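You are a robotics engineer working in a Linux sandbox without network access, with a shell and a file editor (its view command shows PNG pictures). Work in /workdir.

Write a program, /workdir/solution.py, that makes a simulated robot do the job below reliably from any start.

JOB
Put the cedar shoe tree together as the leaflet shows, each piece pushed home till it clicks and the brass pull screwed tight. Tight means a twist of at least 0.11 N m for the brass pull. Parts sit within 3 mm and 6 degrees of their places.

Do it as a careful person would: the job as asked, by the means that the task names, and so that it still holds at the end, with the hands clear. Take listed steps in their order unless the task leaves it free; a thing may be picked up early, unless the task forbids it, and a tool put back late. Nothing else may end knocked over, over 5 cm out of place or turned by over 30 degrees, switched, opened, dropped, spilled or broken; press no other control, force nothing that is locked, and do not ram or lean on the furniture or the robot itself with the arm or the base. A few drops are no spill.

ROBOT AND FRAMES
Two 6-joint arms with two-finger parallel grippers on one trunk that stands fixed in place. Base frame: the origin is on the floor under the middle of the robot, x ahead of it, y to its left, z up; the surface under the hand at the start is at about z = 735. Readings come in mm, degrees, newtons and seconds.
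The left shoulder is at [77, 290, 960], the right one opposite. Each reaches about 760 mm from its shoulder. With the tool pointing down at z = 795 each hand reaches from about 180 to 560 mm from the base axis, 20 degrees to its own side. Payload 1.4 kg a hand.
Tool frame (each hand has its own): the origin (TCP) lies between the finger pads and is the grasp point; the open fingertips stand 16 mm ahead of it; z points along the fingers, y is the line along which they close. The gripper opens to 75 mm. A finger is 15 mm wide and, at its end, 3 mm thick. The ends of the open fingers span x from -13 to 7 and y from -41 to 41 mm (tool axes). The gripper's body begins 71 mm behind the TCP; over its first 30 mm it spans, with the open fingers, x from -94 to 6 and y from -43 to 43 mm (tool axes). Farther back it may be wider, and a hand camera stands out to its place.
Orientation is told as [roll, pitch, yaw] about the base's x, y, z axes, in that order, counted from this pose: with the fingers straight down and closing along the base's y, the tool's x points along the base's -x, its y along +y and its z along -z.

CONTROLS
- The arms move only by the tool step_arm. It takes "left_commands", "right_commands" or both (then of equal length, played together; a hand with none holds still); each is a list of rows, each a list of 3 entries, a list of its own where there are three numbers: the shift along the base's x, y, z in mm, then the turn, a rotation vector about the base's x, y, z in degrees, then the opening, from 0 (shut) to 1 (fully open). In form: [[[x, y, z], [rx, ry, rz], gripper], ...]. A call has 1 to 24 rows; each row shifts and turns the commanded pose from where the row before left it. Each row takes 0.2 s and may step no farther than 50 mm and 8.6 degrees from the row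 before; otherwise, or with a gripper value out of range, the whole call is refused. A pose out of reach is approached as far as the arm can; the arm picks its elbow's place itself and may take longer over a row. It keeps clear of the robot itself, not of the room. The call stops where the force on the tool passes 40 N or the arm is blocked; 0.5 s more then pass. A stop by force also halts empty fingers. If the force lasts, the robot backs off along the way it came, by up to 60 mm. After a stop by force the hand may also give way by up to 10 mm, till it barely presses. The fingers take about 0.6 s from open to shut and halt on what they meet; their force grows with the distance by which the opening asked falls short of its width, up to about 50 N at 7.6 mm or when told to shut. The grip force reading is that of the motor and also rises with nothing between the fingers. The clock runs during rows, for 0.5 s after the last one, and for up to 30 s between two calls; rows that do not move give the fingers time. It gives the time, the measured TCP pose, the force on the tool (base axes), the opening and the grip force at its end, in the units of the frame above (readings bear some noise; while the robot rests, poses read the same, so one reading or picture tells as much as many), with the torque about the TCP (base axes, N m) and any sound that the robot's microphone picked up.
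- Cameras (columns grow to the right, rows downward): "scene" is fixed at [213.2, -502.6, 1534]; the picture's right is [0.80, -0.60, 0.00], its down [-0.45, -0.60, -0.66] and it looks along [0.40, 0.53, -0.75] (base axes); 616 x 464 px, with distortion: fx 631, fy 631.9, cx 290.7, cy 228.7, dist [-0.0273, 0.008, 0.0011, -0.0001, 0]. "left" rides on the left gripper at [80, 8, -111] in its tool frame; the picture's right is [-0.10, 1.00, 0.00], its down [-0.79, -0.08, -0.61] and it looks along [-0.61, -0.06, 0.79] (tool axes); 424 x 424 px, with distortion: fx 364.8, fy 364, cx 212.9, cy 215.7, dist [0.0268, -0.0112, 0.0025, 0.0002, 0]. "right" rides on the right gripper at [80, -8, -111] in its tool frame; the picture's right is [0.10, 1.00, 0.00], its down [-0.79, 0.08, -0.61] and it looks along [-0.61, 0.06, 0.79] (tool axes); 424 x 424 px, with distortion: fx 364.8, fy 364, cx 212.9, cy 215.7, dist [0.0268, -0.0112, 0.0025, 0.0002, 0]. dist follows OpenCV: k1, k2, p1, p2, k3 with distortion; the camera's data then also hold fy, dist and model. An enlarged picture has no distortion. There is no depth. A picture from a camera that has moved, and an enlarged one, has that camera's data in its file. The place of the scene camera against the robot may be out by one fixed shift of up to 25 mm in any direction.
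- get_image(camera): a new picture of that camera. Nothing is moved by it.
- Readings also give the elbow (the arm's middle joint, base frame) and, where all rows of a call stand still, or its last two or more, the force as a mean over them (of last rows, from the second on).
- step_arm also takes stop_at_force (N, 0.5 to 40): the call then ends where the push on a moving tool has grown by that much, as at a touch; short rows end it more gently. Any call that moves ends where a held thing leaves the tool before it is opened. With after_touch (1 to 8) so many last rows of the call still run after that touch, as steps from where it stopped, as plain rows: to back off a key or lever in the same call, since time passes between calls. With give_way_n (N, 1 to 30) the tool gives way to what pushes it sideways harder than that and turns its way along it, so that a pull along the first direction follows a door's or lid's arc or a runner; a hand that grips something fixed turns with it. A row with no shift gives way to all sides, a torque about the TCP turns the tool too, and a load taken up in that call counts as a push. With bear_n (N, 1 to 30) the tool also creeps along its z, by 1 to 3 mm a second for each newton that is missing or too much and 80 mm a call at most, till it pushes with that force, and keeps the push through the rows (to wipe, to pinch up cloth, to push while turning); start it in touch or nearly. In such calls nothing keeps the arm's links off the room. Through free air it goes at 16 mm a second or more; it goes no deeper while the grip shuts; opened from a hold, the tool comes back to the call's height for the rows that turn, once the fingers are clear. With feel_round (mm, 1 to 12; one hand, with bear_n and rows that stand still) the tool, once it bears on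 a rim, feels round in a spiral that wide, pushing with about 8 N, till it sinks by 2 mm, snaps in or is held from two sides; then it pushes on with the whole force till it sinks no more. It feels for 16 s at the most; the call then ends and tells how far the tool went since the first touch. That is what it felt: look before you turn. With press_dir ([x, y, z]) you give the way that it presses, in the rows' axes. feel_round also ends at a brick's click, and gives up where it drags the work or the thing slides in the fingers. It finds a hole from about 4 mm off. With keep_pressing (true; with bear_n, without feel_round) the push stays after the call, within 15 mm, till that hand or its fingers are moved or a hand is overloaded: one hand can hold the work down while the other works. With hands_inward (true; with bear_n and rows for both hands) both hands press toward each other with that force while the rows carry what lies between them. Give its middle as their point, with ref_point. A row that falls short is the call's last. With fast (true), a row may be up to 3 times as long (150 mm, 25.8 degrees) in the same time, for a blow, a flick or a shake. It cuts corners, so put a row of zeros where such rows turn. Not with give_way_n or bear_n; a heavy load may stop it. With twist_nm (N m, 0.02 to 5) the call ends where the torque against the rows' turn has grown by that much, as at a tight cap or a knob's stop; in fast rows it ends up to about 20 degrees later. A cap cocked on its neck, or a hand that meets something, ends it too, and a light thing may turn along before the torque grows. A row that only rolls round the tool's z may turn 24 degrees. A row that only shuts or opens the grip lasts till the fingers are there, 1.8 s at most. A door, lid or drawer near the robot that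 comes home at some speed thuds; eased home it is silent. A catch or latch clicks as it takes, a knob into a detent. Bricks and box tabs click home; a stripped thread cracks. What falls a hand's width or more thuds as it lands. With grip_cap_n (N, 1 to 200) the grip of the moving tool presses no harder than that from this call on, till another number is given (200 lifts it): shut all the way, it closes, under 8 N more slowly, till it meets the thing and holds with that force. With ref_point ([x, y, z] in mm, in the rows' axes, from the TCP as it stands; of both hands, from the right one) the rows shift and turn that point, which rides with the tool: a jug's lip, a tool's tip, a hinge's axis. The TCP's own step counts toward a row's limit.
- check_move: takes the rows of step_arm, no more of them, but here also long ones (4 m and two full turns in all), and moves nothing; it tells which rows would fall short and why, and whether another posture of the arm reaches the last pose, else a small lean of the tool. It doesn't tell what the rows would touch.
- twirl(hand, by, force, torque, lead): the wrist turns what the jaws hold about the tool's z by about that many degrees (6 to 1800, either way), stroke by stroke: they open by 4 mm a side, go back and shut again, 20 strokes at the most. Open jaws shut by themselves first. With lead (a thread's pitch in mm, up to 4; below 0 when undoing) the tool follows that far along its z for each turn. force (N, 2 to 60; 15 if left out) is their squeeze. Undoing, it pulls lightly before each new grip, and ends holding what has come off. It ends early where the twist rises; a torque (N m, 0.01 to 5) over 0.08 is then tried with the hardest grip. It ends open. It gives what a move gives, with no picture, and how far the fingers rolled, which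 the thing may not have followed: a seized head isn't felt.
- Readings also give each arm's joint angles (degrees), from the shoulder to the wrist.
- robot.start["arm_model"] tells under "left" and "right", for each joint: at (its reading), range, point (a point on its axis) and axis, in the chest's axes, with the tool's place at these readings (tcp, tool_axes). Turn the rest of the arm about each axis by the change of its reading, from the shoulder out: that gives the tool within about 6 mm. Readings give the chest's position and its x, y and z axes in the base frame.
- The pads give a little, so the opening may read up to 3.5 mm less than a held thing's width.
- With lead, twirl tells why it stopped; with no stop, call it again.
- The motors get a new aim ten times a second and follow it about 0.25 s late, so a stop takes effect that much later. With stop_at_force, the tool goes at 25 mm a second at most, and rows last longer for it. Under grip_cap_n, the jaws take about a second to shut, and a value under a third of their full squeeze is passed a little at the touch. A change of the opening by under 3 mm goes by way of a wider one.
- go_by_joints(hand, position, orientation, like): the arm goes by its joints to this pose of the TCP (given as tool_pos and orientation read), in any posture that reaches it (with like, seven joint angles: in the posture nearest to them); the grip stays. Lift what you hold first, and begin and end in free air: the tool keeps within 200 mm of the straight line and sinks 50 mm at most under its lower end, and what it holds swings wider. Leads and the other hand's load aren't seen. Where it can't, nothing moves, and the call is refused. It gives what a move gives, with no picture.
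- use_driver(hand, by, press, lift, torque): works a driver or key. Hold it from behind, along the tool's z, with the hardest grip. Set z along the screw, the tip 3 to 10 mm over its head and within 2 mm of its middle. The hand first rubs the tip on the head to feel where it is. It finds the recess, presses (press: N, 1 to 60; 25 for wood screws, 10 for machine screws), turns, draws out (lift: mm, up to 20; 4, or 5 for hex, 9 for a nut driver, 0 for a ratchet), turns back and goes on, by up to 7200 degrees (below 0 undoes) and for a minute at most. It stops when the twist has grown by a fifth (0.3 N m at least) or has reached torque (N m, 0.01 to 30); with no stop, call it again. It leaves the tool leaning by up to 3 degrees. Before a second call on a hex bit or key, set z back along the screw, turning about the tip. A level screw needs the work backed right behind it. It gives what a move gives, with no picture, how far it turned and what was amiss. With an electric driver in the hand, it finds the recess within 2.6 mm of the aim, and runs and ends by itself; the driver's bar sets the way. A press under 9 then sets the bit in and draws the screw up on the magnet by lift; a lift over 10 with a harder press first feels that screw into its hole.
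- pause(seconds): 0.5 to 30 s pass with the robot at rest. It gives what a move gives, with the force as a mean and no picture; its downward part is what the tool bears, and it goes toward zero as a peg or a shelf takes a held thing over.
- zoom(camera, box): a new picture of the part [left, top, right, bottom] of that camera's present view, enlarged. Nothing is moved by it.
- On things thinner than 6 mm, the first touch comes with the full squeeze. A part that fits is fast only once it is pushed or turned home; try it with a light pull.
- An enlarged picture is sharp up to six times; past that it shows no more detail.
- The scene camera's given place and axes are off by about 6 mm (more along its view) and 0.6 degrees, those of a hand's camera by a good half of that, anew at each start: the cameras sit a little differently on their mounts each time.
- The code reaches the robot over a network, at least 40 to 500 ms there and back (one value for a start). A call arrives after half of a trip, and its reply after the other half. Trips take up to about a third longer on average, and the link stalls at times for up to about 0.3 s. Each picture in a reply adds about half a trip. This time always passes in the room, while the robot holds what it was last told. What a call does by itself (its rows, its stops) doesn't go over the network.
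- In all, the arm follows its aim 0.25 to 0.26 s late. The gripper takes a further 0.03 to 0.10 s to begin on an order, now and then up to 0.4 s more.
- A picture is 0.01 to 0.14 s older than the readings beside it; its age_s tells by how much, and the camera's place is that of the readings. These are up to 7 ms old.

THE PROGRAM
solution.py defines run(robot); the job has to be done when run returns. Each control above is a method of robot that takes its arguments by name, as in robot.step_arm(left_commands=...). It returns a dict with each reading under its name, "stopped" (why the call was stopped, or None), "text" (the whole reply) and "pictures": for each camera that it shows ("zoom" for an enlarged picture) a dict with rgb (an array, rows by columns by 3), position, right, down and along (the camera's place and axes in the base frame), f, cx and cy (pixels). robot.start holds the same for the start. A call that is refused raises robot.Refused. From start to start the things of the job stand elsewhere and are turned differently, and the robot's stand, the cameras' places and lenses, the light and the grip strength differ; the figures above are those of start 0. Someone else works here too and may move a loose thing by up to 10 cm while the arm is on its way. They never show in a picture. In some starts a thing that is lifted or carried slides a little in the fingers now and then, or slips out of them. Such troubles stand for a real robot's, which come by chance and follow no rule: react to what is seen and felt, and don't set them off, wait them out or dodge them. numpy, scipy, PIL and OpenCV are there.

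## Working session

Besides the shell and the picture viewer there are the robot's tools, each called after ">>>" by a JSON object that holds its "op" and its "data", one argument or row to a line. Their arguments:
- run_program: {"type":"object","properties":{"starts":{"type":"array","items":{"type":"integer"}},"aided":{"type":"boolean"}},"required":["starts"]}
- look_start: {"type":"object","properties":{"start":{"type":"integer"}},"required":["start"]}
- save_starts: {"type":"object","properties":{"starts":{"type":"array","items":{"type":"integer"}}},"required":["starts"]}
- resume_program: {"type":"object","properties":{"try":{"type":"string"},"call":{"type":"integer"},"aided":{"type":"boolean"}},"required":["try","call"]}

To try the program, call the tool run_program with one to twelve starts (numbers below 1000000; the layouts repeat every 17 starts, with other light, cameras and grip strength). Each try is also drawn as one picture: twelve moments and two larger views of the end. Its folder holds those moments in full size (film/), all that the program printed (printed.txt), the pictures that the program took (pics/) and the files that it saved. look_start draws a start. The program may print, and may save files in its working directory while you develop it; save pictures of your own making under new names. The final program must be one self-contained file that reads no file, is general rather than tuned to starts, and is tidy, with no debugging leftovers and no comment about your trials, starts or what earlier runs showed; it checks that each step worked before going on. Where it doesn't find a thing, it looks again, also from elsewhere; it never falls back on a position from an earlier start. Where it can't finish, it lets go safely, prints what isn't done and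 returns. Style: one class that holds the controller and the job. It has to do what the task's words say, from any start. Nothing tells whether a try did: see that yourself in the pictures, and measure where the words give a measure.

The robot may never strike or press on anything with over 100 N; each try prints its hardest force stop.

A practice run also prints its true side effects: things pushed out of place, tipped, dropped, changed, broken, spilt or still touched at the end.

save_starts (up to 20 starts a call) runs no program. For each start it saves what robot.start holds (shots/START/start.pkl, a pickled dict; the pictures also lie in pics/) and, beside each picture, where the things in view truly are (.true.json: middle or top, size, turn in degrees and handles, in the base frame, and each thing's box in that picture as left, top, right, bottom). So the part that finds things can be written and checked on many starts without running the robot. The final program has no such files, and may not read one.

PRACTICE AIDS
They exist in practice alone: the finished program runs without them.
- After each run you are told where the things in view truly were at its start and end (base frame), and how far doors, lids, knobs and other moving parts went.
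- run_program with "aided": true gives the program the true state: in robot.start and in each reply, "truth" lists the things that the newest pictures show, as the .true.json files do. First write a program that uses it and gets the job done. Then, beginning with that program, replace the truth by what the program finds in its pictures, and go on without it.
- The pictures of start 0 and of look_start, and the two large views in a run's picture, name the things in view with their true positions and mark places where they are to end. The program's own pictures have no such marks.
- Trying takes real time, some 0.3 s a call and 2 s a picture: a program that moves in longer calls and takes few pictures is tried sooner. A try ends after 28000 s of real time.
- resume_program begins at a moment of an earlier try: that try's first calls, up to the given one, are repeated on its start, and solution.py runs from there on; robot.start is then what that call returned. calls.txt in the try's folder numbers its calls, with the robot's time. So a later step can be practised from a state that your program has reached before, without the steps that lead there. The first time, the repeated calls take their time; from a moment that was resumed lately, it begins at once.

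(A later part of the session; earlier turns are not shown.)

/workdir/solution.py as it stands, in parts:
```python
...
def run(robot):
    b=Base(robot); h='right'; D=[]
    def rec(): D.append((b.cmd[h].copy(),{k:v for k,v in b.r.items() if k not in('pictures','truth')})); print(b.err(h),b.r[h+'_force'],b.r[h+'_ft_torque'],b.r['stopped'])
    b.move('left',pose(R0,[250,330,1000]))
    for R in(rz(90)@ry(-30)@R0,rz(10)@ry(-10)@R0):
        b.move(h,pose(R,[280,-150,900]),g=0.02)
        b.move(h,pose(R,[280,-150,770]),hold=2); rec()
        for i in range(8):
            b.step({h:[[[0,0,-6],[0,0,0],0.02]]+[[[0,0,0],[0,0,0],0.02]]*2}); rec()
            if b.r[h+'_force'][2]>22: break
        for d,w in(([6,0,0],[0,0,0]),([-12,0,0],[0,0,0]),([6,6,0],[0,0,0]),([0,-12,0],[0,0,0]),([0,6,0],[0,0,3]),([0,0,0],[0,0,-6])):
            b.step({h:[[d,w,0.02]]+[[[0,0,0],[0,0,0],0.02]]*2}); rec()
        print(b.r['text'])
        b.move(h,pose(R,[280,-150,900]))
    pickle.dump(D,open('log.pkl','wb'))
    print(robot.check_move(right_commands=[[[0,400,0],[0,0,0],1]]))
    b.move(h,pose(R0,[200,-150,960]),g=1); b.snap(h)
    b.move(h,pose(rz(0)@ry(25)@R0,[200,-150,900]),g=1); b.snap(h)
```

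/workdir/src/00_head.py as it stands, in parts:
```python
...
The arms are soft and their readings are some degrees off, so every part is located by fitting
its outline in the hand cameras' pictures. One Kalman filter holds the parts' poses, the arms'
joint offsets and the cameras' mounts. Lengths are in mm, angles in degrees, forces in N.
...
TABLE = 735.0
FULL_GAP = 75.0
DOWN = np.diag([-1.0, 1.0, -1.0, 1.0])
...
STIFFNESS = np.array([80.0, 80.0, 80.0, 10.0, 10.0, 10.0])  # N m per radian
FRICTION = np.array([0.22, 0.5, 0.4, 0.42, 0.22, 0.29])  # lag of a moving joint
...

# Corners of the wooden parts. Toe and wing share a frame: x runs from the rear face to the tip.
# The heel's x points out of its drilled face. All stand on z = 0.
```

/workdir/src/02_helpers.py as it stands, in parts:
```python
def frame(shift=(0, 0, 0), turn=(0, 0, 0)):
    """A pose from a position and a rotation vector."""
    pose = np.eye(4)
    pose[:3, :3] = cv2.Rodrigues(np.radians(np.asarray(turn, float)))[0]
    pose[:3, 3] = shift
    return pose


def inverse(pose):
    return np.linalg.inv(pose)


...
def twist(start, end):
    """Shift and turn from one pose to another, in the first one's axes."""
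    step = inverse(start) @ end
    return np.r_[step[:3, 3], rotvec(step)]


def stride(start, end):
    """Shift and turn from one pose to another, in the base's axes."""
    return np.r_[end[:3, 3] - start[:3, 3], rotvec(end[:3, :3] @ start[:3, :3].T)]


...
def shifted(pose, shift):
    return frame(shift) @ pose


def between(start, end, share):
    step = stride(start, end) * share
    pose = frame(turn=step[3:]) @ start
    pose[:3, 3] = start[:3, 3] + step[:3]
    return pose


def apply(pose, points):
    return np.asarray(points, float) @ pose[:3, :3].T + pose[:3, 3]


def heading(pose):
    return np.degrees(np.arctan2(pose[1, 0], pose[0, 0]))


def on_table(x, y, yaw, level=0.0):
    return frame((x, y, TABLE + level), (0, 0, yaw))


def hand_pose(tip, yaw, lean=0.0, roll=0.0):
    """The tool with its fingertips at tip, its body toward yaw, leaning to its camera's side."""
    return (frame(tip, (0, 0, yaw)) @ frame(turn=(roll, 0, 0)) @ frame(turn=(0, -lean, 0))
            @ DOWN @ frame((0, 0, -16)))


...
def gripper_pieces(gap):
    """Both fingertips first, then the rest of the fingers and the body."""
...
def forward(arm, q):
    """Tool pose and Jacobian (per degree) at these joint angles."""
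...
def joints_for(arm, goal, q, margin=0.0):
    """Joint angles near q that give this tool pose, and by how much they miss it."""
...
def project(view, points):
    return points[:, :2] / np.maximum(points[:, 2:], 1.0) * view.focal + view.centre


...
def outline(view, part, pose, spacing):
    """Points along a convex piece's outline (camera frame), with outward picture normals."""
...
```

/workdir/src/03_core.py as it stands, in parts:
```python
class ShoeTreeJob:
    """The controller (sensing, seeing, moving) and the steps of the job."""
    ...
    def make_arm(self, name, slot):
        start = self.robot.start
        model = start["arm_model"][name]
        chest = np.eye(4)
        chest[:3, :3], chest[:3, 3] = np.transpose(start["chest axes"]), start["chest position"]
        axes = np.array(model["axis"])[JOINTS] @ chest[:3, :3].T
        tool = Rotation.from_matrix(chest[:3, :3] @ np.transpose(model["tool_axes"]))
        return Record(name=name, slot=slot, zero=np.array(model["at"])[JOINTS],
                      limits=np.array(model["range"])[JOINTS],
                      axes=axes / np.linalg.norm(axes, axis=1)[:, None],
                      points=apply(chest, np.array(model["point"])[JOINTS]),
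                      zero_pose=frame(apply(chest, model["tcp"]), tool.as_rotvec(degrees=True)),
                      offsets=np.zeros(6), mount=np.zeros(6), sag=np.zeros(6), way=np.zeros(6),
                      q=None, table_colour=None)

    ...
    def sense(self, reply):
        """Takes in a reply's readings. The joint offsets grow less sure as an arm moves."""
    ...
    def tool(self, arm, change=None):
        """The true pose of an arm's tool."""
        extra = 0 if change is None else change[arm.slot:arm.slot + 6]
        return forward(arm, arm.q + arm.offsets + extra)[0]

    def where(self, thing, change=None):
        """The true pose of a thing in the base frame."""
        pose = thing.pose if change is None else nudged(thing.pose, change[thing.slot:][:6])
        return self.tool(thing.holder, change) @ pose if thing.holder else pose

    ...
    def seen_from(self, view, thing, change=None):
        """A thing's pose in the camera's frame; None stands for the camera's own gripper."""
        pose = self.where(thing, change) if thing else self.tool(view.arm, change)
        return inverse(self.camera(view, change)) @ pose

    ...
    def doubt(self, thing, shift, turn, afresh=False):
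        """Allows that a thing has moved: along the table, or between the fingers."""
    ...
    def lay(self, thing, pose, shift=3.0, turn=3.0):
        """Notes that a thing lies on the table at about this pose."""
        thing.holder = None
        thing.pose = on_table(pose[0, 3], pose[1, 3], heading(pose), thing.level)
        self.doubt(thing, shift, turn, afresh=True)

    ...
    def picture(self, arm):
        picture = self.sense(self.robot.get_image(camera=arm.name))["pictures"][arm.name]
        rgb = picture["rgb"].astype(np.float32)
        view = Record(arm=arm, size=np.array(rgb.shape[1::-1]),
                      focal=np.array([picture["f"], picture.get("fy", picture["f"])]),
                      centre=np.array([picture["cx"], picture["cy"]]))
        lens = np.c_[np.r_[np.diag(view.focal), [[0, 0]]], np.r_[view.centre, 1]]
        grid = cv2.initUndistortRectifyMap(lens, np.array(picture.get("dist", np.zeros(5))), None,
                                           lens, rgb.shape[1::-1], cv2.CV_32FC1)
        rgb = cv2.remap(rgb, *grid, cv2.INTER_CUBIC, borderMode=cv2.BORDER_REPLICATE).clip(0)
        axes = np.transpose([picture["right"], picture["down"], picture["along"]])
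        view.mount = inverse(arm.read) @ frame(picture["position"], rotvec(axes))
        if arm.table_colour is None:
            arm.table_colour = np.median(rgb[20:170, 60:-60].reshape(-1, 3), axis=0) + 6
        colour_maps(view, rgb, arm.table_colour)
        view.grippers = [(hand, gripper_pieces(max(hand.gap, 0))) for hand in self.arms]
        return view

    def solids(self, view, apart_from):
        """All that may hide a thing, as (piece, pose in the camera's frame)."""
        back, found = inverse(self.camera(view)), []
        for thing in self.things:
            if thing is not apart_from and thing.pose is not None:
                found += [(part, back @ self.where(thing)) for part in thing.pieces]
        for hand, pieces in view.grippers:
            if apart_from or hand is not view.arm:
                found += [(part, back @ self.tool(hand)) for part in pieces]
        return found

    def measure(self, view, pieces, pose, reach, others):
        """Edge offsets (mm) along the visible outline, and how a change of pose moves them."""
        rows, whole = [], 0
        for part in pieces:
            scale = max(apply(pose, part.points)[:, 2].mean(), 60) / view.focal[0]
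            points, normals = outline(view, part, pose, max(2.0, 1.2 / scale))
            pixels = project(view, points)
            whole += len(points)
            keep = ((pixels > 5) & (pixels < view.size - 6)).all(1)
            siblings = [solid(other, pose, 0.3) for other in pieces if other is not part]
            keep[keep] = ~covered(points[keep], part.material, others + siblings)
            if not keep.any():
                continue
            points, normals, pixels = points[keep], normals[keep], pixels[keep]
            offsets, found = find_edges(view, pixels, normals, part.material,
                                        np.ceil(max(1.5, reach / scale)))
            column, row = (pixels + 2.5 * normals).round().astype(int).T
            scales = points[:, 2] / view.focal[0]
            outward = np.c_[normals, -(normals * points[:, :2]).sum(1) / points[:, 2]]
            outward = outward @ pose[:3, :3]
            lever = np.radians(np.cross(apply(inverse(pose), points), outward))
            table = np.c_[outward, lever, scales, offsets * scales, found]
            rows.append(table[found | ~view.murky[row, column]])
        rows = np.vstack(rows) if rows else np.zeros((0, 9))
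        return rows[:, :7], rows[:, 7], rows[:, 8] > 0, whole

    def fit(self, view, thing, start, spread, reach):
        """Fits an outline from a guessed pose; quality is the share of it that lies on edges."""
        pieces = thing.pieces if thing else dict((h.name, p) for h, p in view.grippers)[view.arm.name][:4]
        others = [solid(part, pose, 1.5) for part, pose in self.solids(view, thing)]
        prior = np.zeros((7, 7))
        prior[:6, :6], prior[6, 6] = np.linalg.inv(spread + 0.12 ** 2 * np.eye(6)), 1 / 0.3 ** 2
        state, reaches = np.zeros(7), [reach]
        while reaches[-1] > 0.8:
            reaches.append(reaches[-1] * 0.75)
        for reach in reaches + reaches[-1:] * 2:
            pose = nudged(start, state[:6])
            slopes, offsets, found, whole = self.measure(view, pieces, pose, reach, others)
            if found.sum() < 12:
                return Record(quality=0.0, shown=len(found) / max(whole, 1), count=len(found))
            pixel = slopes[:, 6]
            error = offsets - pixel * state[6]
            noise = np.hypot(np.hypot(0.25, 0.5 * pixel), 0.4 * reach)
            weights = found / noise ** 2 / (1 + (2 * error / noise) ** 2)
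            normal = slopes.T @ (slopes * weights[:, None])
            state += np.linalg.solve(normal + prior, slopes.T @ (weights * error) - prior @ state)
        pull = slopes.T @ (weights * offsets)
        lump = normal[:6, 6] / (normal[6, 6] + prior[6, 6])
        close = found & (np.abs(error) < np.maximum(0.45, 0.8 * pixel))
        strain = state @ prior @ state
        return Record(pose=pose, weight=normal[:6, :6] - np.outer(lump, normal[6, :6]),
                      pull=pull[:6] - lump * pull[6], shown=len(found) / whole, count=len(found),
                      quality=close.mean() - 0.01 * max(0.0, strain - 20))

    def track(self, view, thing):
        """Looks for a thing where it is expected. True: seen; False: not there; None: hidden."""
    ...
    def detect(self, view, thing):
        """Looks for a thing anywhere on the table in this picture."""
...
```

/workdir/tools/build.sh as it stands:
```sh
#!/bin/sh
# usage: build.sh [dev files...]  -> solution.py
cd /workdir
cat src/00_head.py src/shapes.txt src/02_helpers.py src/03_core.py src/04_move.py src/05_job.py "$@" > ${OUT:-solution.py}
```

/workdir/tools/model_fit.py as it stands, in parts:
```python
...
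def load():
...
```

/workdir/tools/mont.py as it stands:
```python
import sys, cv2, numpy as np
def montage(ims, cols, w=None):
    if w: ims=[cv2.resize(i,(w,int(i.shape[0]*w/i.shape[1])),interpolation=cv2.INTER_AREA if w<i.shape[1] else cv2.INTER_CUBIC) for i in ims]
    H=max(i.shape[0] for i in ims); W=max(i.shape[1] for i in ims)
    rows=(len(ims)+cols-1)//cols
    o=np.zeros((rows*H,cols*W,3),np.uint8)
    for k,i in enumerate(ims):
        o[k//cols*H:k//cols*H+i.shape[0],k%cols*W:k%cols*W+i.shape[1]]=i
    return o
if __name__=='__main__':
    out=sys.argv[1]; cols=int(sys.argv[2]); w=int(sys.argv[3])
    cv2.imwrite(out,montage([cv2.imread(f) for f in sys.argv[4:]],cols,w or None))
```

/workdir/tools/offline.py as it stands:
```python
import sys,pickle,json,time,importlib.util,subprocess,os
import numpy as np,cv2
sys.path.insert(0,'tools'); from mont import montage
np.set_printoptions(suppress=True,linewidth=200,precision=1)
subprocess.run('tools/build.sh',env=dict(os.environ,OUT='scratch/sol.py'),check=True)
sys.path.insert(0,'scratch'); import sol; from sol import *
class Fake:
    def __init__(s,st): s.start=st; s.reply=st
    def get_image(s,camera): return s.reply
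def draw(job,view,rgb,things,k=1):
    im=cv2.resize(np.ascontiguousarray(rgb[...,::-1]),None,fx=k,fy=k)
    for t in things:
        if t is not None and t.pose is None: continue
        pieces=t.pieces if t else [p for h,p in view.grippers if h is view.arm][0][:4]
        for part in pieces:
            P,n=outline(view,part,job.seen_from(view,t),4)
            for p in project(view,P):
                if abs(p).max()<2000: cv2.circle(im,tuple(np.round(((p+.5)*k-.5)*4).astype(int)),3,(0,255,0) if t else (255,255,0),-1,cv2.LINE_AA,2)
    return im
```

View /workdir/scratch/a.png

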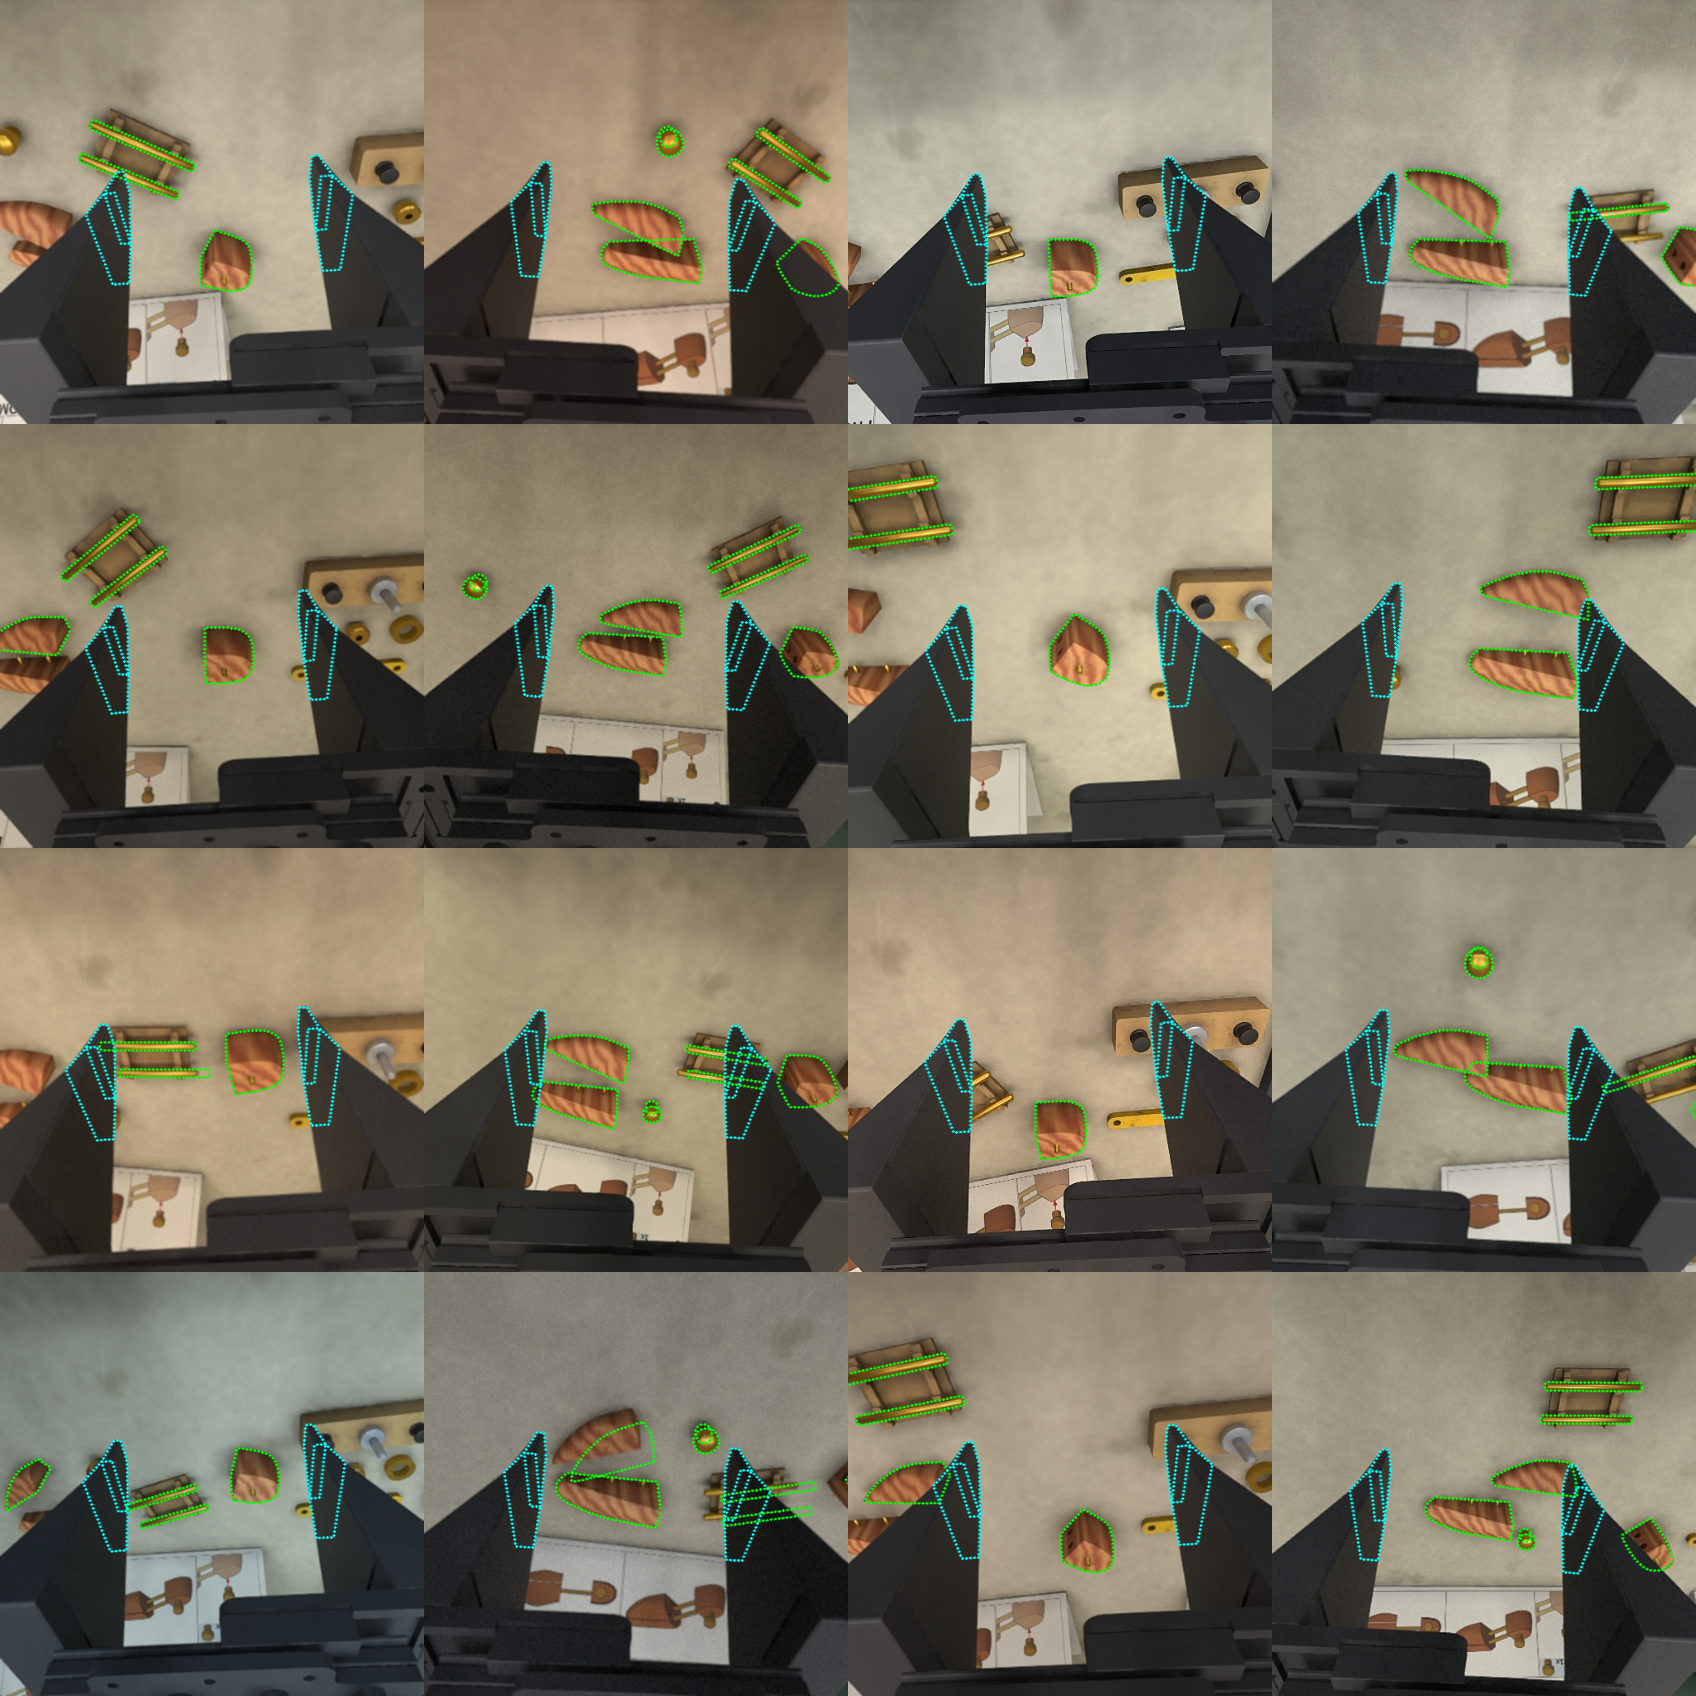

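```bash
cd /workdir && python3 - <<'E'
s=open('src/03_core.py').read()
s=s.replace("""            table = np.c_[outward, lever, scales, offsets * scales, found]
""","""            sector = np.floor(np.arctan2(normals[:, 1], normals[:, 0]) * 4 / np.pi)
            table = np.c_[outward, lever, scales, offsets * scales, found, sector]
""").replace("""np.zeros((0, 9))
        return rows[:, :7], rows[:, 7], rows[:, 8] > 0, whole""","""np.zeros((0, 10))
        return rows[:, :7], rows[:, 7], rows[:, 8] > 0, rows[:, 9], whole""")
s=s.replace("slopes, offsets, found, whole = self.measure","slopes, offsets, found, sectors, whole = self.measure")
s=s.replace("""        strain = state @ prior @ state
""","""        _, sector, crowd = np.unique(sectors, return_inverse=True, return_counts=True)
        quality = np.average(close, weights=1 / np.maximum(crowd[sector], 4))
        strain = state @ prior @ state
""").replace("quality=close.mean() - 0.01","quality=quality - 0.01")
s=s.replace("""        pieces = thing.pieces if thing else dict((h.name, p) for h, p in view.grippers)[view.arm.name][:4]
""","""        pieces = thing.pieces if thing else view.grippers[view.arm.name][:4]
""").replace("view.grippers = [(hand, gripper_pieces(max(hand.gap, 0))) for hand in self.arms]","view.grippers = {hand.name: gripper_pieces(hand.gap) for hand in self.arms}")
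s=s.replace("""        for hand, pieces in view.grippers:
            if apart_from or hand is not view.arm:
                found += [(part, back @ self.tool(hand)) for part in pieces]""","""        for hand in self.arms:
            if apart_from or hand is not view.arm:
                pose = back @ self.tool(hand)
                found += [(part, pose) for part in view.grippers[hand.name]]""")
open('src/03_core.py','w').write(s)
s=open('tools/offline.py').read()
s=s.replace("[p for h,p in view.grippers if h is view.arm][0][:4]","view.grippers[view.arm.name][:2]")
open('tools/offline.py','w').write(s)
E
cat > src/04_move.py <<'E'

    def look(self, arm, *things):
        """Takes a picture and finds these things in it. True if all of them are seen."""
        view, seen = self.picture(arm), True
        for thing in things:
            if thing.holder:
                seen &= self.track_held(view, thing)
            else:
                seen &= self.track_lying(view, thing)
        return seen

    def track_lying(self, view, thing):
        before = thing.pose
        verdict = False if before is None else self.track(view, thing)
        if verdict is False:
            return self.detect(view, thing)
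        return bool(verdict)

    def track_held(self, view, thing):
        for shift, turn in (1.0, 1.0), (4.0, 6.0):
            self.doubt(thing, shift, turn)
            if self.track(view, thing):
                return True
        return False

    # ---- Moving

    def drive(self, paths, **options):
        """Sends the arms through lists of commanded poses, keyed by the arms' names."""
        arms = [arm for arm in self.arms if arm.name in paths]
        rows = {arm.name: [] for arm in arms}
        for poses in zip(*(paths[arm.name] for arm in arms)):
            steps = [stride(arm.command, pose) for arm, pose in zip(arms, poses)]
            count = 1 + int(max(max(np.linalg.norm(step[:3]) / 49, np.linalg.norm(step[3:]) / 8.4)
                                for step in steps))
            for arm, pose, step in zip(arms, poses, steps):
                row = [(step[:3] / count).tolist(), (step[3:] / count).tolist(), arm.opening]
                rows[arm.name] += [row] * count
                arm.command = pose
        for first in range(0, len(rows[arms[0].name]), 24):
            commands = {name + "_commands": row[first:first + 24] for name, row in rows.items()}
            if self.sense(self.robot.step_arm(**commands, **options))["stopped"]:
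                for arm in arms:
                    arm.command = arm.read
                return False
        return True

    def commands(self, arm, poses, loads=None):
        """Commands that take the tool through true poses, allowing for friction and for loads."""
        q, path = arm.q + arm.offsets, []
        for index, pose in enumerate(poses):
            before, q = q, joints_for(arm, pose, q)[0]
            arm.way = np.clip((q - before) / 0.04, -1, 1)
            arm.aim = q - arm.offsets + arm.sag + FRICTION * arm.way
            if loads is not None:
                force, point = loads[index]
                wrench = np.r_[np.degrees(force), np.cross(point - pose[:3, 3], force)] / 1000
                arm.aim = arm.aim + np.degrees(forward(arm, q)[1].T @ wrench / STIFFNESS)
            path.append(forward(arm, arm.aim)[0])
        return path

    def move(self, arm, *goals, speed=40.0, corrections=0, free=True):
        """Moves in straight lines through true poses; speed is in mm a row."""
        start, poses = self.tool(arm), []
        for goal in goals:
            step = stride(start, goal)
            length = max(np.linalg.norm(step[:3]), 6 * np.linalg.norm(step[3:]))
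            shares = list(np.linspace(0, 1, 2 + int(length / speed))[1:])
            if length > 12 and goal is goals[-1]:
                shares.insert(-1, 1 - 0.25 / len(shares))
            poses += [between(start, goal, share) for share in shares]
            start = goal
        if not self.drive({arm.name: self.commands(arm, poses)}):
            raise Trouble(f"the {arm.name} hand met something on its way")
        miss = stride(self.tool(arm), goals[-1])
        if free and np.linalg.norm(miss[:3]) < 12:
            lag = np.clip(arm.aim - arm.q - FRICTION * arm.way, -2.5, 2.5)
            arm.sag = np.where(np.abs(arm.way) > 0.5, lag, arm.sag)
        if corrections and (np.linalg.norm(miss[:3]) > 0.6 or np.linalg.norm(miss[3:]) > 0.5):
            return self.move(arm, goals[-1], corrections=corrections - 1)
        return np.linalg.norm(miss[:3])

    def travel(self, arm, goal, height=100.0, **options):
        """Moves to a pose with the tool at least this high over the table on the way."""
        start, level = self.tool(arm), TABLE + height
        ends = [shifted(pose, (0, 0, level - pose[2, 3])) for pose in (start, goal)
                if pose[2, 3] < level - 5]
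        far = np.linalg.norm(stride(start, goal)[:2]) > 25
        return self.move(arm, *(ends if far else []), goal, **options)

    def set_gap(self, arm, gap, rows=1, **options):
        arm.opening = float(np.clip(gap / FULL_GAP, 0, 1))
        self.drive({arm.name: [arm.command] * rows}, **options)

    def reachable(self, arm, pose):
        """Whether the arm reaches a pose with room to spare, clear of the robot's shelf."""
        toward = pose[:2, 3] - arm.points[0, :2]
        bearing = np.degrees(np.arctan2(toward[1], toward[0]))
        roll = (heading(pose @ DOWN) - bearing + 180) % 360 - 180
        seed = np.array([-bearing, 40, 120, 30, 90, np.clip(roll, -100, 100)])
        q, miss = joints_for(arm, pose, seed, margin=np.array([6, 6, 22, 6, 6, 6]))
        hand = apply(pose, HAND)
        return miss < 0.5 and not ((hand[:, 0] < SHELF[0]) & (hand[:, 2] < SHELF[1])).any()
E
python3 - <<'E'
s=open('/workdir/src/00_head.py').read()
s=s.replace("""
# Corners of the wooden""","""# Outermost points of a hand with its camera, and the front and top of the robot's shelf.
HAND = [[x, y, z] for x, y, z in ((-94, 45, -60), (-94, -45, -60), (8, 45, -100), (8, -45, -100),
                                  (-45, 35, -160), (-45, -35, -160), (100, 0, -120))]
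SHELF = (185.0, 915.0)

# Corners of the wooden""")
open('/workdir/src/00_head.py','w').write(s)
s=open('/workdir/src/02_helpers.py').read()
s='''
Trouble = RuntimeError
'''+s
open('/workdir/src/02_helpers.py','w').write(s)
E
cat > scratch/t2.py <<'E'
__import__('sys').path.insert(0,'tools')
from offline import *
st=pickle.load(open('shots/6/start.pkl','rb')); job=ShoeTreeJob(Fake(st))
arm=job.right
for q in([0,40,120,30,90,0],[0,60,60,80,90,0],[0,70,40,88,90,0],[0,80,20,88,90,0],[0,40,120,30,90,50],[-30,40,120,30,90,0]):
    T=forward(arm,np.array(q,float))[0]; print(q,T[:3,3],T[:3,2],heading(T@DOWN))
def truth(s):
    T={}
    for c in('scene','left','right'):
        for t in json.load(open(f'shots/{s}/pics/000_{c}.true.json'))['things']: T[t['name']]=t
    P={}
    for n,k,dy,c in(('toe','cedar toe block',78.3,(58,13,0)),('wing','cedar side wing',-40.7,(51,-27.4,0)),('heel','cedar heel block',-113.5,(-31.4,1.4,0)),('rest','tube rest',0,(0,0,0)),('pull','brass pull',0,(0,0,0))):
        t=T[k]; P[n]=on_table(*t['centre'][:2],t['yaw']+dy)@frame(-np.array(c))
    return P
if __name__=='__main__':
  for s in range(17):
    P=truth(s); out=[]
    for n,arm,tip,yaw,leans in(('toe',job.right,(37,11.5,6),180,(25,)),('wing',job.right,(33,-28.5,15),180,(20,)),('heel',job.left,(-25,0,12),0,(25,)),('rest',job.left,(-10,20,9),0,(25,)),('rest',job.left,(-10,-20,9),0,(25,))):
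        ok=[]
        for lean in leans:
            for roll in sorted(range(-30,31,3),key=abs):
                G=P[n]@hand_pose(tip,yaw,lean,roll)
                if job.reachable(arm,G) and job.reachable(arm,G@frame((25,0,-95))): ok.append((lean,roll)); break
        out.append(f'{n} {ok}')
    print(s,*out)
E
python3 scratch/t2.py
```

```text
[0, 40, 120, 30, 90, 0] [ 304.7 -300.1  723.4] [-0.2  0.  -1. ] -0.02260069494307398
[0, 60, 60, 80, 90, 0] [ 427.1 -300.2  810.6] [-0.3  0.  -0.9] -0.022542914536706357
[0, 70, 40, 88, 90, 0] [ 462.5 -300.2  807.9] [-0.3  0.  -1. ] -0.022557985687887916
[0, 80, 20, 88, 90, 0] [ 514.5 -300.2  790.5] [-0.1  0.  -1. ] -0.022607330152382515
[0, 40, 120, 30, 90, 50] [ 320.2 -266.3  720.6] [-0.2  0.  -1. ] -50.45365878313016
[-30, 40, 120, 30, 90, 0] [ 271.8 -422.5  723.4] [-0.2  0.1 -1. ] -30.022600694943073
0 toe [(25, -9)] wing [(20, 0)] heel [(25, 9)] rest [(25, 0)] rest [(25, 0)]
1 toe [] wing [] heel [] rest [(25, 0)] rest [(25, 0)]
2 toe [] wing [(20, 0)] heel [(25, 0)] rest [(25, 0)] rest [(25, 0)]
3 toe [(25, 0)] wing [] heel [(25, 0)] rest [(25, 0)] rest [(25, 0)]
4 toe [(25, -9)] wing [(20, 0)] heel [] rest [(25, 3)] rest [(25, 0)]
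5 toe [] wing [(20, -18)] heel [(25, 0)] rest [(25, 0)] rest [(25, 0)]
6 toe [(25, 0)] wing [] heel [(25, 0)] rest [] rest []
7 toe [] wing [] heel [] rest [(25, 0)] rest [(25, 0)]
8 toe [] wing [] heel [(25, 12)] rest [(25, 15)] rest [(25, 6)]
9 toe [(25, 0)] wing [(20, 0)] heel [(25, 0)] rest [(25, 0)] rest [(25, 0)]
10 toe [] wing [(20, -3)] heel [] rest [(25, 0)] rest [(25, 0)]
11 toe [] wing [(20, 0)] heel [(25, 0)] rest [(25, 0)] rest [(25, 0)]
12 toe [] wing [] heel [(25, 0)] rest [(25, 0)] rest [(25, 0)]
13 toe [] wing [] heel [(25, 0)] rest [(25, 0)] rest [(25, 0)]
14 toe [(25, -9)] wing [(20, -6)] heel [(25, 0)] rest [(25, 0)] rest [(25, 0)]
15 toe [] wing [(20, -12)] heel [] rest [(25, 0)] rest [(25, 0)]
16 toe [] wing [] heel [(25, 0)] rest [(25, 0)] rest [(25, 0)]
```

```bash
cd /workdir && python3 - <<'E'
s=open('src/04_move.py').read()
s=s.replace("""        seed = np.array([-bearing, 40, 120, 30, 90, np.clip(roll, -100, 100)])
""","""        signs = np.sign([arm.axes[0, 2], -arm.axes[5] @ arm.zero_pose[:3, 2]])
        seed = np.array([signs[0] * bearing, 40, 110, 30, 90, signs[1] * np.clip(roll, -100, 100)])
""")
open('src/04_move.py','w').write(s)
E
python3 scratch/t2.py | tail -17
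```

```text
0 toe [(25, 0)] wing [(20, 0)] heel [(25, 9)] rest [(25, 0)] rest [(25, 0)]
1 toe [(25, 0)] wing [(20, 0)] heel [] rest [(25, 0)] rest [(25, 0)]
2 toe [(25, 0)] wing [(20, 0)] heel [(25, 0)] rest [(25, 0)] rest [(25, 0)]
3 toe [(25, 0)] wing [(20, 0)] heel [(25, 0)] rest [(25, 0)] rest [(25, 0)]
4 toe [(25, 0)] wing [(20, 0)] heel [] rest [(25, 3)] rest [(25, 0)]
5 toe [(25, 0)] wing [(20, 0)] heel [(25, 0)] rest [(25, 0)] rest [(25, 0)]
6 toe [(25, 0)] wing [] heel [(25, 0)] rest [] rest []
7 toe [(25, -6)] wing [] heel [] rest [(25, 0)] rest [(25, 0)]
8 toe [(25, -6)] wing [] heel [(25, 12)] rest [(25, 15)] rest [(25, 6)]
9 toe [(25, 0)] wing [(20, 0)] heel [(25, 0)] rest [(25, 0)] rest [(25, 0)]
10 toe [(25, 0)] wing [(20, 0)] heel [] rest [(25, 0)] rest [(25, 0)]
11 toe [(25, -3)] wing [(20, 0)] heel [(25, 0)] rest [(25, 0)] rest [(25, 0)]
12 toe [(25, 0)] wing [(20, 0)] heel [(25, 0)] rest [(25, 0)] rest [(25, 0)]
13 toe [(25, 0)] wing [] heel [(25, 0)] rest [(25, 0)] rest [(25, 0)]
14 toe [(25, 0)] wing [(20, 0)] heel [(25, 0)] rest [(25, 0)] rest [(25, 0)]
15 toe [(25, 0)] wing [(20, 0)] heel [] rest [(25, 0)] rest [(25, 0)]
16 toe [(25, 0)] wing [] heel [(25, 0)] rest [(25, 0)] rest [(25, 0)]
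```

```bash
cd /workdir && cat > scratch/t3.py <<'E'
__import__('sys').path.insert(0,'tools'); __import__('sys').path.insert(0,'scratch')
from t2 import *
import itertools
L,R=job.left,job.right
def keyposes():
    tube=hand_pose((0,0,-8),0,25)
    return [('toe',R,hand_pose((37,11.5,6),180,25)),('wing',R,hand_pose((33,-45,15),180,20)),('back',L,hand_pose((40,42,11),0,25,-22)),
      ('push',R,hand_pose((38,-52,11),180,25,-10)),('hold',R,hand_pose((85,0,4),180,35)),('tube0',L,frame((-80,1,14))@tube),('tube1',L,frame((-40,1,36))@tube),
      ('heel0',L,frame((-105,0,0))@hand_pose((-25,0,12),0,20)),('pull',L,hand_pose((-82,0,62),0,0)),('pullup',L,hand_pose((-82,0,130),0,0))]
for n,a,p in keyposes(): print(n,(p@[0,0,-100,1])[:3])
for th in(-105,-90,-75,-60,-45):
    print(th)
    for x in range(250,440,20):
        print(x,' '.join('%-6s'%next((n for n,a,p in keyposes() if not job.reachable(a,on_table(x,y,th)@p)),'.') for y in range(-240,161,40)))
E
python3 scratch/t3.py | tail -66
```

```text
[-30, 40, 120, 30, 90, 0] [ 271.8 -422.5  723.4] [-0.2  0.1 -1. ] -30.022600694943073
toe [ 86.   11.5 111.1]
wing [ 72.7 -45.  124. ]
back [ -9.   81.4 108.5]
push [ 87.  -70.3 114.5]
hold [151.5  -0.   99. ]
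tube0 [-129.     1.   111.1]
tube1 [-89.    1.  133.1]
heel0 [-169.7    0.   121. ]
pull [-82.   0. 178.]
pullup [-82.   0. 246.]
-105
250 toe    toe    toe    toe    wing   wing   wing   wing   wing   wing   wing  
270 wing   toe    toe    wing   wing   wing   wing   wing   wing   wing   wing  
290 wing   wing   wing   wing   wing   wing   wing   wing   wing   wing   wing  
310 wing   wing   back   back   back   push   push   push   push   push   push  
330 back   back   back   back   back   back   .      .      .      .      .     
350 back   back   back   back   back   back   .      .      .      .      .     
370 back   back   back   back   back   back   back   .      .      .      .     
390 back   back   back   back   back   back   back   back   .      .      .     
410 back   back   back   back   back   back   back   back   back   back   .     
430 back   back   back   back   back   back   back   back   back   back   back  
-90
250 wing   wing   wing   wing   wing   wing   wing   wing   wing   wing   wing  
270 wing   wing   wing   wing   wing   wing   wing   wing   wing   wing   wing  
290 wing   wing   back   push   push   push   push   push   push   push   push  
310 back   back   back   back   push   .      .      .      .      .      .     
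330 back   back   back   back   back   .      .      .      .      .      .     
350 back   back   back   back   back   .      .      .      .      .      .     
370 back   back   back   back   back   back   .      .      .      .      .     
390 back   back   back   back   back   back   back   .      .      .      .     
410 back   back   back   back   back   back   back   back   .      .      .     
430 back   back   back   back   back   back   back   back   back   .      .     
-75
250 wing   wing   wing   wing   wing   wing   wing   wing   wing   wing   wing  
270 wing   wing   wing   wing   wing   wing   wing   wing   wing   wing   wing  
290 back   back   push   push   push   push   push   push   push   push   push  
310 back   back   back   push   .      .      .      .      .      .      .     
330 back   back   back   .      .      .      .      .      .      .      .     
350 back   back   back   back   .      .      .      .      .      .      .     
370 back   back   back   back   back   .      .      .      .      .      .     
390 back   back   back   back   back   .      .      .      .      .      .     
410 back   back   back   back   back   back   .      .      .      .      .     
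430 back   back   back   back   back   back   back   .      .      .      toe   
-60
250 toe    wing   wing   wing   wing   wing   wing   wing   wing   wing   wing  
270 toe    toe    wing   wing   wing   wing   wing   wing   wing   wing   wing  
290 toe    toe    push   push   push   push   push   push   push   push   push  
310 toe    toe    push   hold   heel0  heel0  heel0  heel0  heel0  tube0  tube0 
330 toe    toe    push   hold   .      .      .      .      heel0  heel0  tube0 
350 toe    toe    back   hold   .      .      .      .      .      .      .     
370 toe    toe    back   hold   .      .      .      .      .      .      .     
390 toe    toe    back   back   .      .      .      .      .      .      toe   
410 toe    toe    back   back   hold   .      .      .      .      .      toe   
430 toe    toe    back   back   back   .      .      .      .      toe    toe   
-45
250 toe    toe    toe    wing   wing   wing   wing   wing   wing   wing   wing  
270 toe    toe    toe    push   push   push   push   push   push   push   push  
290 toe    toe    toe    push   hold   hold   tube0  tube0  tube0  tube0  tube0 
310 toe    toe    toe    toe    push   hold   tube0  tube0  tube0  tube0  tube0 
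330 toe    toe    toe    toe    push   hold   tube0  tube0  tube0  tube0  tube0 
350 toe    toe    toe    toe    push   hold   hold   heel0  heel0  heel0  toe   
370 toe    toe    toe    toe    push   hold   hold   heel0  heel0  heel0  toe   
390 toe    toe    toe    toe    toe    push   hold   .      .      toe    toe   
410 toe    toe    toe    toe    toe    push   hold   hold   toe    toe    toe   
430 toe    toe    toe    toe    toe    push   hold   hold   toe    toe    toe   
```

```bash
cd /workdir && cat > src/05_job.py <<'E'

    # ---- Finding and handling parts

    def lookout(self, arm, spot, height=340.0):
        """A pose from which the arm's camera sees a spot on the table above the fingertips."""
        toward = np.subtract(spot, arm.points[0, :2])
        bearing = np.degrees(np.arctan2(toward[1], toward[0]))
        back = max(np.linalg.norm(toward) - 190, 130)
        lean = np.degrees(np.arctan2(back, height)) - 24
        camera = frame((*spot, TABLE + height), (0, 0, bearing)) @ frame((-back, 0, 0), (0, -lean, 0))
        return camera @ DOWN @ frame((-80, 0, 111))

    def park(self, arm):
        side = np.sign(arm.points[0, 1])
        self.travel(arm, hand_pose((300, side * 300, TABLE + 190), 0, 5), height=170)

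    def survey(self, wanted):
        """Looks over the table, from one place after another, till these things are found."""
        for name, spot in LOOKOUTS:
            arm = self.left if name == "left" else self.right
            if arm.calibrated and all(thing.pose is not None for thing in wanted):
                continue
            if any(thing.holder is arm for thing in self.things):
                continue
            other = self.right if arm is self.left else self.left
            if abs(other.read[1, 3]) < 200:
                self.park(other)
            arm.opening = 1.0
            self.travel(arm, self.lookout(arm, spot), height=170)
            view = self.picture(arm)
            arm.calibrated |= bool(self.track(view, None))
            for thing in self.things:
                if thing.pose is None:
                    self.detect(view, thing)
                elif not thing.holder:
                    self.track(view, thing)
        for thing in wanted:
            if thing.pose is None:
                raise Trouble(f"the {thing.name} is not to be found")

    def plan_grasp(self, arm, thing, grip):
        """The reachable grasp, in the thing's frame, that is nearest to the wanted one."""
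        options = [(lean, roll, yaw) for lean in grip.leans for roll in range(-20, 21, 4)
                   for yaw in grip.yaws]
        options.sort(key=lambda o: abs(o[0] - grip.leans[0]) + 1.5 * abs(o[1])
                     + abs(o[2] - grip.yaws[0]))
        for lean, roll, yaw in options:
            grasp = hand_pose(grip.tip, yaw, lean, roll)
            pose = self.where(thing) @ grasp
            if self.reachable(arm, pose) and self.reachable(arm, pose @ frame(HOVER)):
                return grasp, hand_pose(grip.tip, grip.yaws[0], lean)
        raise Trouble(f"the {thing.name} is out of reach")

    def close_in(self, arm, thing, grip):
        """Brings the open fingers round a thing. None if it is no longer where it was."""
        grasp, square = self.plan_grasp(arm, thing, grip)
        planned = self.where(thing)
        arm.opening = 1.0
        for back in HOVER, (0, 0, -grip.clearance):
            self.travel(arm, self.where(thing) @ grasp @ frame(back))
            if not self.look(arm, thing):
                thing.pose = None
                return None
            moved = twist(planned, self.where(thing))
            if np.linalg.norm(moved[:3]) > 30 or abs(moved[5]) > 10:
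                return None
            arm.opening = grip.gap / FULL_GAP
        goal = self.where(thing) @ grasp
        self.move(arm, goal @ frame((0, 0, -grip.clearance + 5)), goal, speed=15, corrections=2)
        return square

    def pick(self, arm, thing, grip):
        """Finds a thing, grips it and sees how it sits in the fingers."""
        for _ in range(6):
            if thing.pose is None:
                self.survey([thing])
            square = self.close_in(arm, thing, grip)
            if square is None:
                continue
            lying = self.where(thing)
            self.set_gap(arm, 0, grip_cap_n=grip.force)
            if abs(arm.gap - grip.width) < 6:
                thing.holder, thing.pose = arm, inverse(square)
                self.doubt(thing, 2.0, 3.0, afresh=True)
                if self.look(arm, thing):
                    return
            self.lay(thing, lying, 10.0, 10.0)
            self.set_gap(arm, grip.gap)
            self.move(arm, self.tool(arm) @ frame(HOVER))
        raise Trouble(f"the {thing.name} could not be gripped")

    def bring(self, thing, pose):
        """The tool pose that puts a held thing at this pose."""
        return pose @ inverse(thing.pose)

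    def carry(self, thing, pose, lift=60.0):
        """Carries a held thing to a pose."""
        arm = thing.holder
        up = shifted(self.tool(arm), (0, 0, lift))
        goal = self.bring(thing, pose)
        self.move(arm, up, shifted(goal, (0, 0, up[2, 3] - goal[2, 3])), goal, speed=30)

    def put_down(self, thing, pose, gap=FULL_GAP):
        arm = thing.holder
        self.carry(thing, shifted(pose, (0, 0, 10)))
        if not self.look(arm, thing):
            raise Trouble(f"the {thing.name} slipped out")
        self.move(arm, self.bring(thing, shifted(pose, (0, 0, -2))), speed=6, free=False)
        self.release(thing, gap)

    def release(self, thing, gap):
        arm = thing.holder
        self.lay(thing, self.where(thing))
        self.set_gap(arm, gap)
        self.move(arm, self.tool(arm) @ frame((0, 0, -55)), speed=20)
        arm.opening = 1.0
        self.move(arm, self.tool(arm) @ frame((25, 0, -40)))
        return self.look(arm, thing)
E
python3 - <<'E'
s=open('/workdir/src/00_head.py').read()
s=s.replace("""
# Corners of the wooden""","""
# Spots on the table to look at, and where a hand hovers to see what it is about to grip.
LOOKOUTS = [("right", (490, -180)), ("left", (460, 80)), ("right", (480, -400)),
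            ("right", (590, -50)), ("right", (650, -290)), ("left", (570, 150)),
            ("right", (370, -80)), ("left", (360, 60)), ("right", (350, -300)),
            ("left", (450, 260))]
HOVER = (25, 0, -95)

# How each part is gripped: fingertips' place in its frame, the hand's yaws and leans (the first
# is best), how far back the fingers clear it, their gap round it, its width, the squeeze.
TOE_GRIP = Record(tip=(37, 11.5, 6), yaws=(180, 174, 186), leans=(22, 16, 10), clearance=55,
                  gap=75, width=51, force=35)
WING_GRIP = Record(tip=(33, -28.5, 15), yaws=(180, 174, 168, 162, 186, 192), leans=(20, 15, 10),
                   clearance=45, gap=52, width=23, force=30)

# Corners of the wooden""")
open('/workdir/src/00_head.py','w').write(s)
s=open('/workdir/src/03_core.py').read()
s=s.replace("q=None, table_colour=None)","q=None, table_colour=None, calibrated=False)")
open('/workdir/src/03_core.py','w').write(s)
E
cat > src/dev.py <<'E'


# ======== development harness (not part of the final program)
import pickle, os, sys, time, traceback, copy
np.set_printoptions(suppress=True, linewidth=200, precision=1)
TRUE = {'cedar toe block': ('toe', 78.3, (58, 13, 26)), 'cedar side wing': ('wing', -40.7, (51, -27.4, 24)),
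        'cedar heel block': ('heel', -113.5, (-31.4, 1.4, 25))}
class Proxy:
    Refused = None
    def __init__(s, robot, n=0):
        s.r = robot; s.start = robot.start; s.n = n; s.Refused = robot.Refused; s.truth = {}; s.log = []; s.last = robot.start
    def __getattr__(s, name):
        f = getattr(s.r, name)
        def call(**kw):
            out = f(**kw); s.n += 1
            if name != 'check_move': s.last = out
            for t in out.get('truth') or []: s.truth[t['name']] = t
            lines = [l for l in out['text'].split('\n') if not l.startswith(('t:', 'left_', 'right_', 'chest', 'left joints', 'right joints', 'Picture', 'picture'))]
            if name not in ('get_image', 'zoom') and (lines or out['stopped']): print(f'  [{s.n}] {name}:', ' | '.join(lines)[:400], out['stopped'] or '')
            s.log.append((name, kw, {k: v for k, v in out.items() if k != 'pictures'}))
            return out
        return call
class Dev(ShoeTreeJob):
    def say(s, *a): print(f'[{s.robot.n}]', *a)
    def point(s, name):
        d = {k: v for k, v in s.__dict__.items() if k not in ('robot', 'shots', 'view')}
        pickle.dump((s.robot.n, d), open(f'cp_{name}.pkl', 'wb')); s.say('CHECKPOINT', name, 't', s.robot.last['t'])
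    def picture(s, arm, *a, **k):
        s.flush(); before = pickle.dumps({k: v for k, v in s.__dict__.items() if k not in ('robot', 'shots', 'view')})
        v = super().picture(arm, *a, **k); r = s.robot.last
        pic = list(r['pictures'].values())[0]
        s.view = (v, pic['rgb'], s.robot.n); v.notes = []
        pickle.dump((before, r), open(f'v{s.robot.n:03d}.pkl', 'wb'))
        return v
    def sense(s, reply):
        s.flush(); return super().sense(reply)
    def flush(s):
        if getattr(s, 'view', None) is None: return
        v, rgb, n = s.view; s.view = None
        im = np.ascontiguousarray(rgb[..., ::-1])
        for t in s.things + [None]:
            if t is not None and t.pose is None: continue
            for part in (t.pieces if t else v.grippers[v.arm.name][:2]):
                P, _ = outline(v, part, s.seen_from(v, t), 7)
                for p in project(v, P):
                    if abs(p).max() < 2000: cv2.circle(im, tuple(np.round(p * 4).astype(int).tolist()), 2, (0, 255, 0) if t else (255, 255, 0), -1, cv2.LINE_AA, 2)
        cv2.putText(im, f'{n} {v.arm.name}', (4, 14), 0, 0.5, (255, 0, 0), 1, cv2.LINE_AA)
        cv2.imwrite(f'o{n:03d}.jpg', im)
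    def fit(s, view, thing, *a, **k):
        f = super().fit(view, thing, *a, **k); view.lastfit = f; return f
    def track(s, view, thing, *a, **k):
        old = s.seen_from(view, thing); r = super().track(view, thing, *a, **k); f = view.lastfit
        s.say(f'track {view.arm.name} {thing.name if thing else "fingers"}{" held" if thing and thing.holder else ""}: {r} q={f.quality:.2f} shown={f.shown:.2f} n={f.count}', twist(old, s.seen_from(view, thing)) if r else '', s.versus(thing) if r else '')
        return r
    def detect(s, view, thing, *a, **k):
        r = super().detect(view, thing, *a, **k)
        s.say(f'detect {view.arm.name} {thing.name}: {r}', (s.where(thing)[:3, 3], round(heading(s.where(thing)))) if r else '', s.versus(thing) if r else '')
        return r
    def versus(s, thing):
        if thing is None: return ''
        for k, (n, dy, c) in TRUE.items():
            if getattr(s, n) is thing and k in s.robot.truth:
                t = s.robot.truth[k]; W = s.where(thing)
                return f"vs truth {apply(W, c) - t['centre']} {(heading(W) - t['yaw'] - dy + 180) % 360 - 180:.1f}"
        return ''
    def move(s, arm, *goals, **k):
        r = super().move(arm, *goals, **k)
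        if not k.get('corrections') or True: s.say(f'move {arm.name} to {goals[-1][:3, 3]} miss {stride(goals[-1], s.tool(arm))}')
        return r
    def set_gap(s, arm, gap, **k):
        super().set_gap(arm, gap, **k); s.say(f'gap {arm.name} {gap} -> {arm.gap} force {s.robot.last[arm.name + "_grip_force"]}')
    def scene(s, spot=None, half=70):
        p = s.robot.get_image(camera='scene')['pictures']['scene'] if not hasattr(s, 'scenecam') else s.scenecam
        s.scenecam = {k: v for k, v in p.items() if k != 'rgb'}
        if spot is not None:
            d = np.subtract(spot, p['position']); z = d @ p['along']; u = p['cx'] + p['f'] * (d @ p['right']) / z; v = p['cy'] + p['f'] * (d @ p['down']) / z
            u = int(np.clip(u, half, 616 - half)); v = int(np.clip(v, half * .75 + 1, 463 - half * .75))
            im = s.robot.zoom(camera='scene', box=[u - half, int(v - half * .75), u + half, int(v + half * .75)])['pictures']['zoom']['rgb']
            cv2.imwrite(f'o{s.robot.n:03d}.jpg', im[..., ::-1])
def boot(robot, path=None):
    if path is None: return Dev(Proxy(robot))
    n, d = pickle.load(open(path, 'rb')); job = Dev.__new__(Dev); job.__dict__.update(d); job.robot = Proxy(robot, n)
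    return job
def run(robot):
    job = boot(robot, globals().get('RESUME'))
    try: experiment(job)
    except Exception: traceback.print_exc(file=sys.stdout)
    job.flush(); pickle.dump(job.robot.log, open('log.pkl', 'wb')); job.point('end')
E
cat > src/x1.py <<'E'
def experiment(j):
    j.survey(j.things); j.point('surveyed')
    j.park(j.left)
    j.pick(j.right, j.toe, TOE_GRIP)
    j.put_down(j.toe, on_table(335, -20, -75)); j.point('toe')
    j.pick(j.right, j.wing, WING_GRIP); j.point('wing')
    j.carry(j.wing, j.where(j.toe) @ frame((0, -22, 3)))
    j.look(j.right, j.wing, j.toe); j.point('near')
E
tools/build.sh src/dev.py src/x1.py; python3 -c "import ast;ast.parse(open('solution.py').read())"
cat > tools/show.sh <<'E'
#!/bin/sh
# show.sh rundir first last cols width
cd /workdir; f=""; for i in $1/o*.jpg; do n=$(basename $i .jpg | tr -d o); if [ $(expr $n + 0) -ge ${2:-0} ] && [ $(expr $n + 0) -le ${3:-9999} ]; then f="$f $i"; fi; done
python3 tools/mont.py scratch/a.png ${4:-4} ${5:-424} $f
E
chmod +x tools/show.sh
```

```text
(no output)
```

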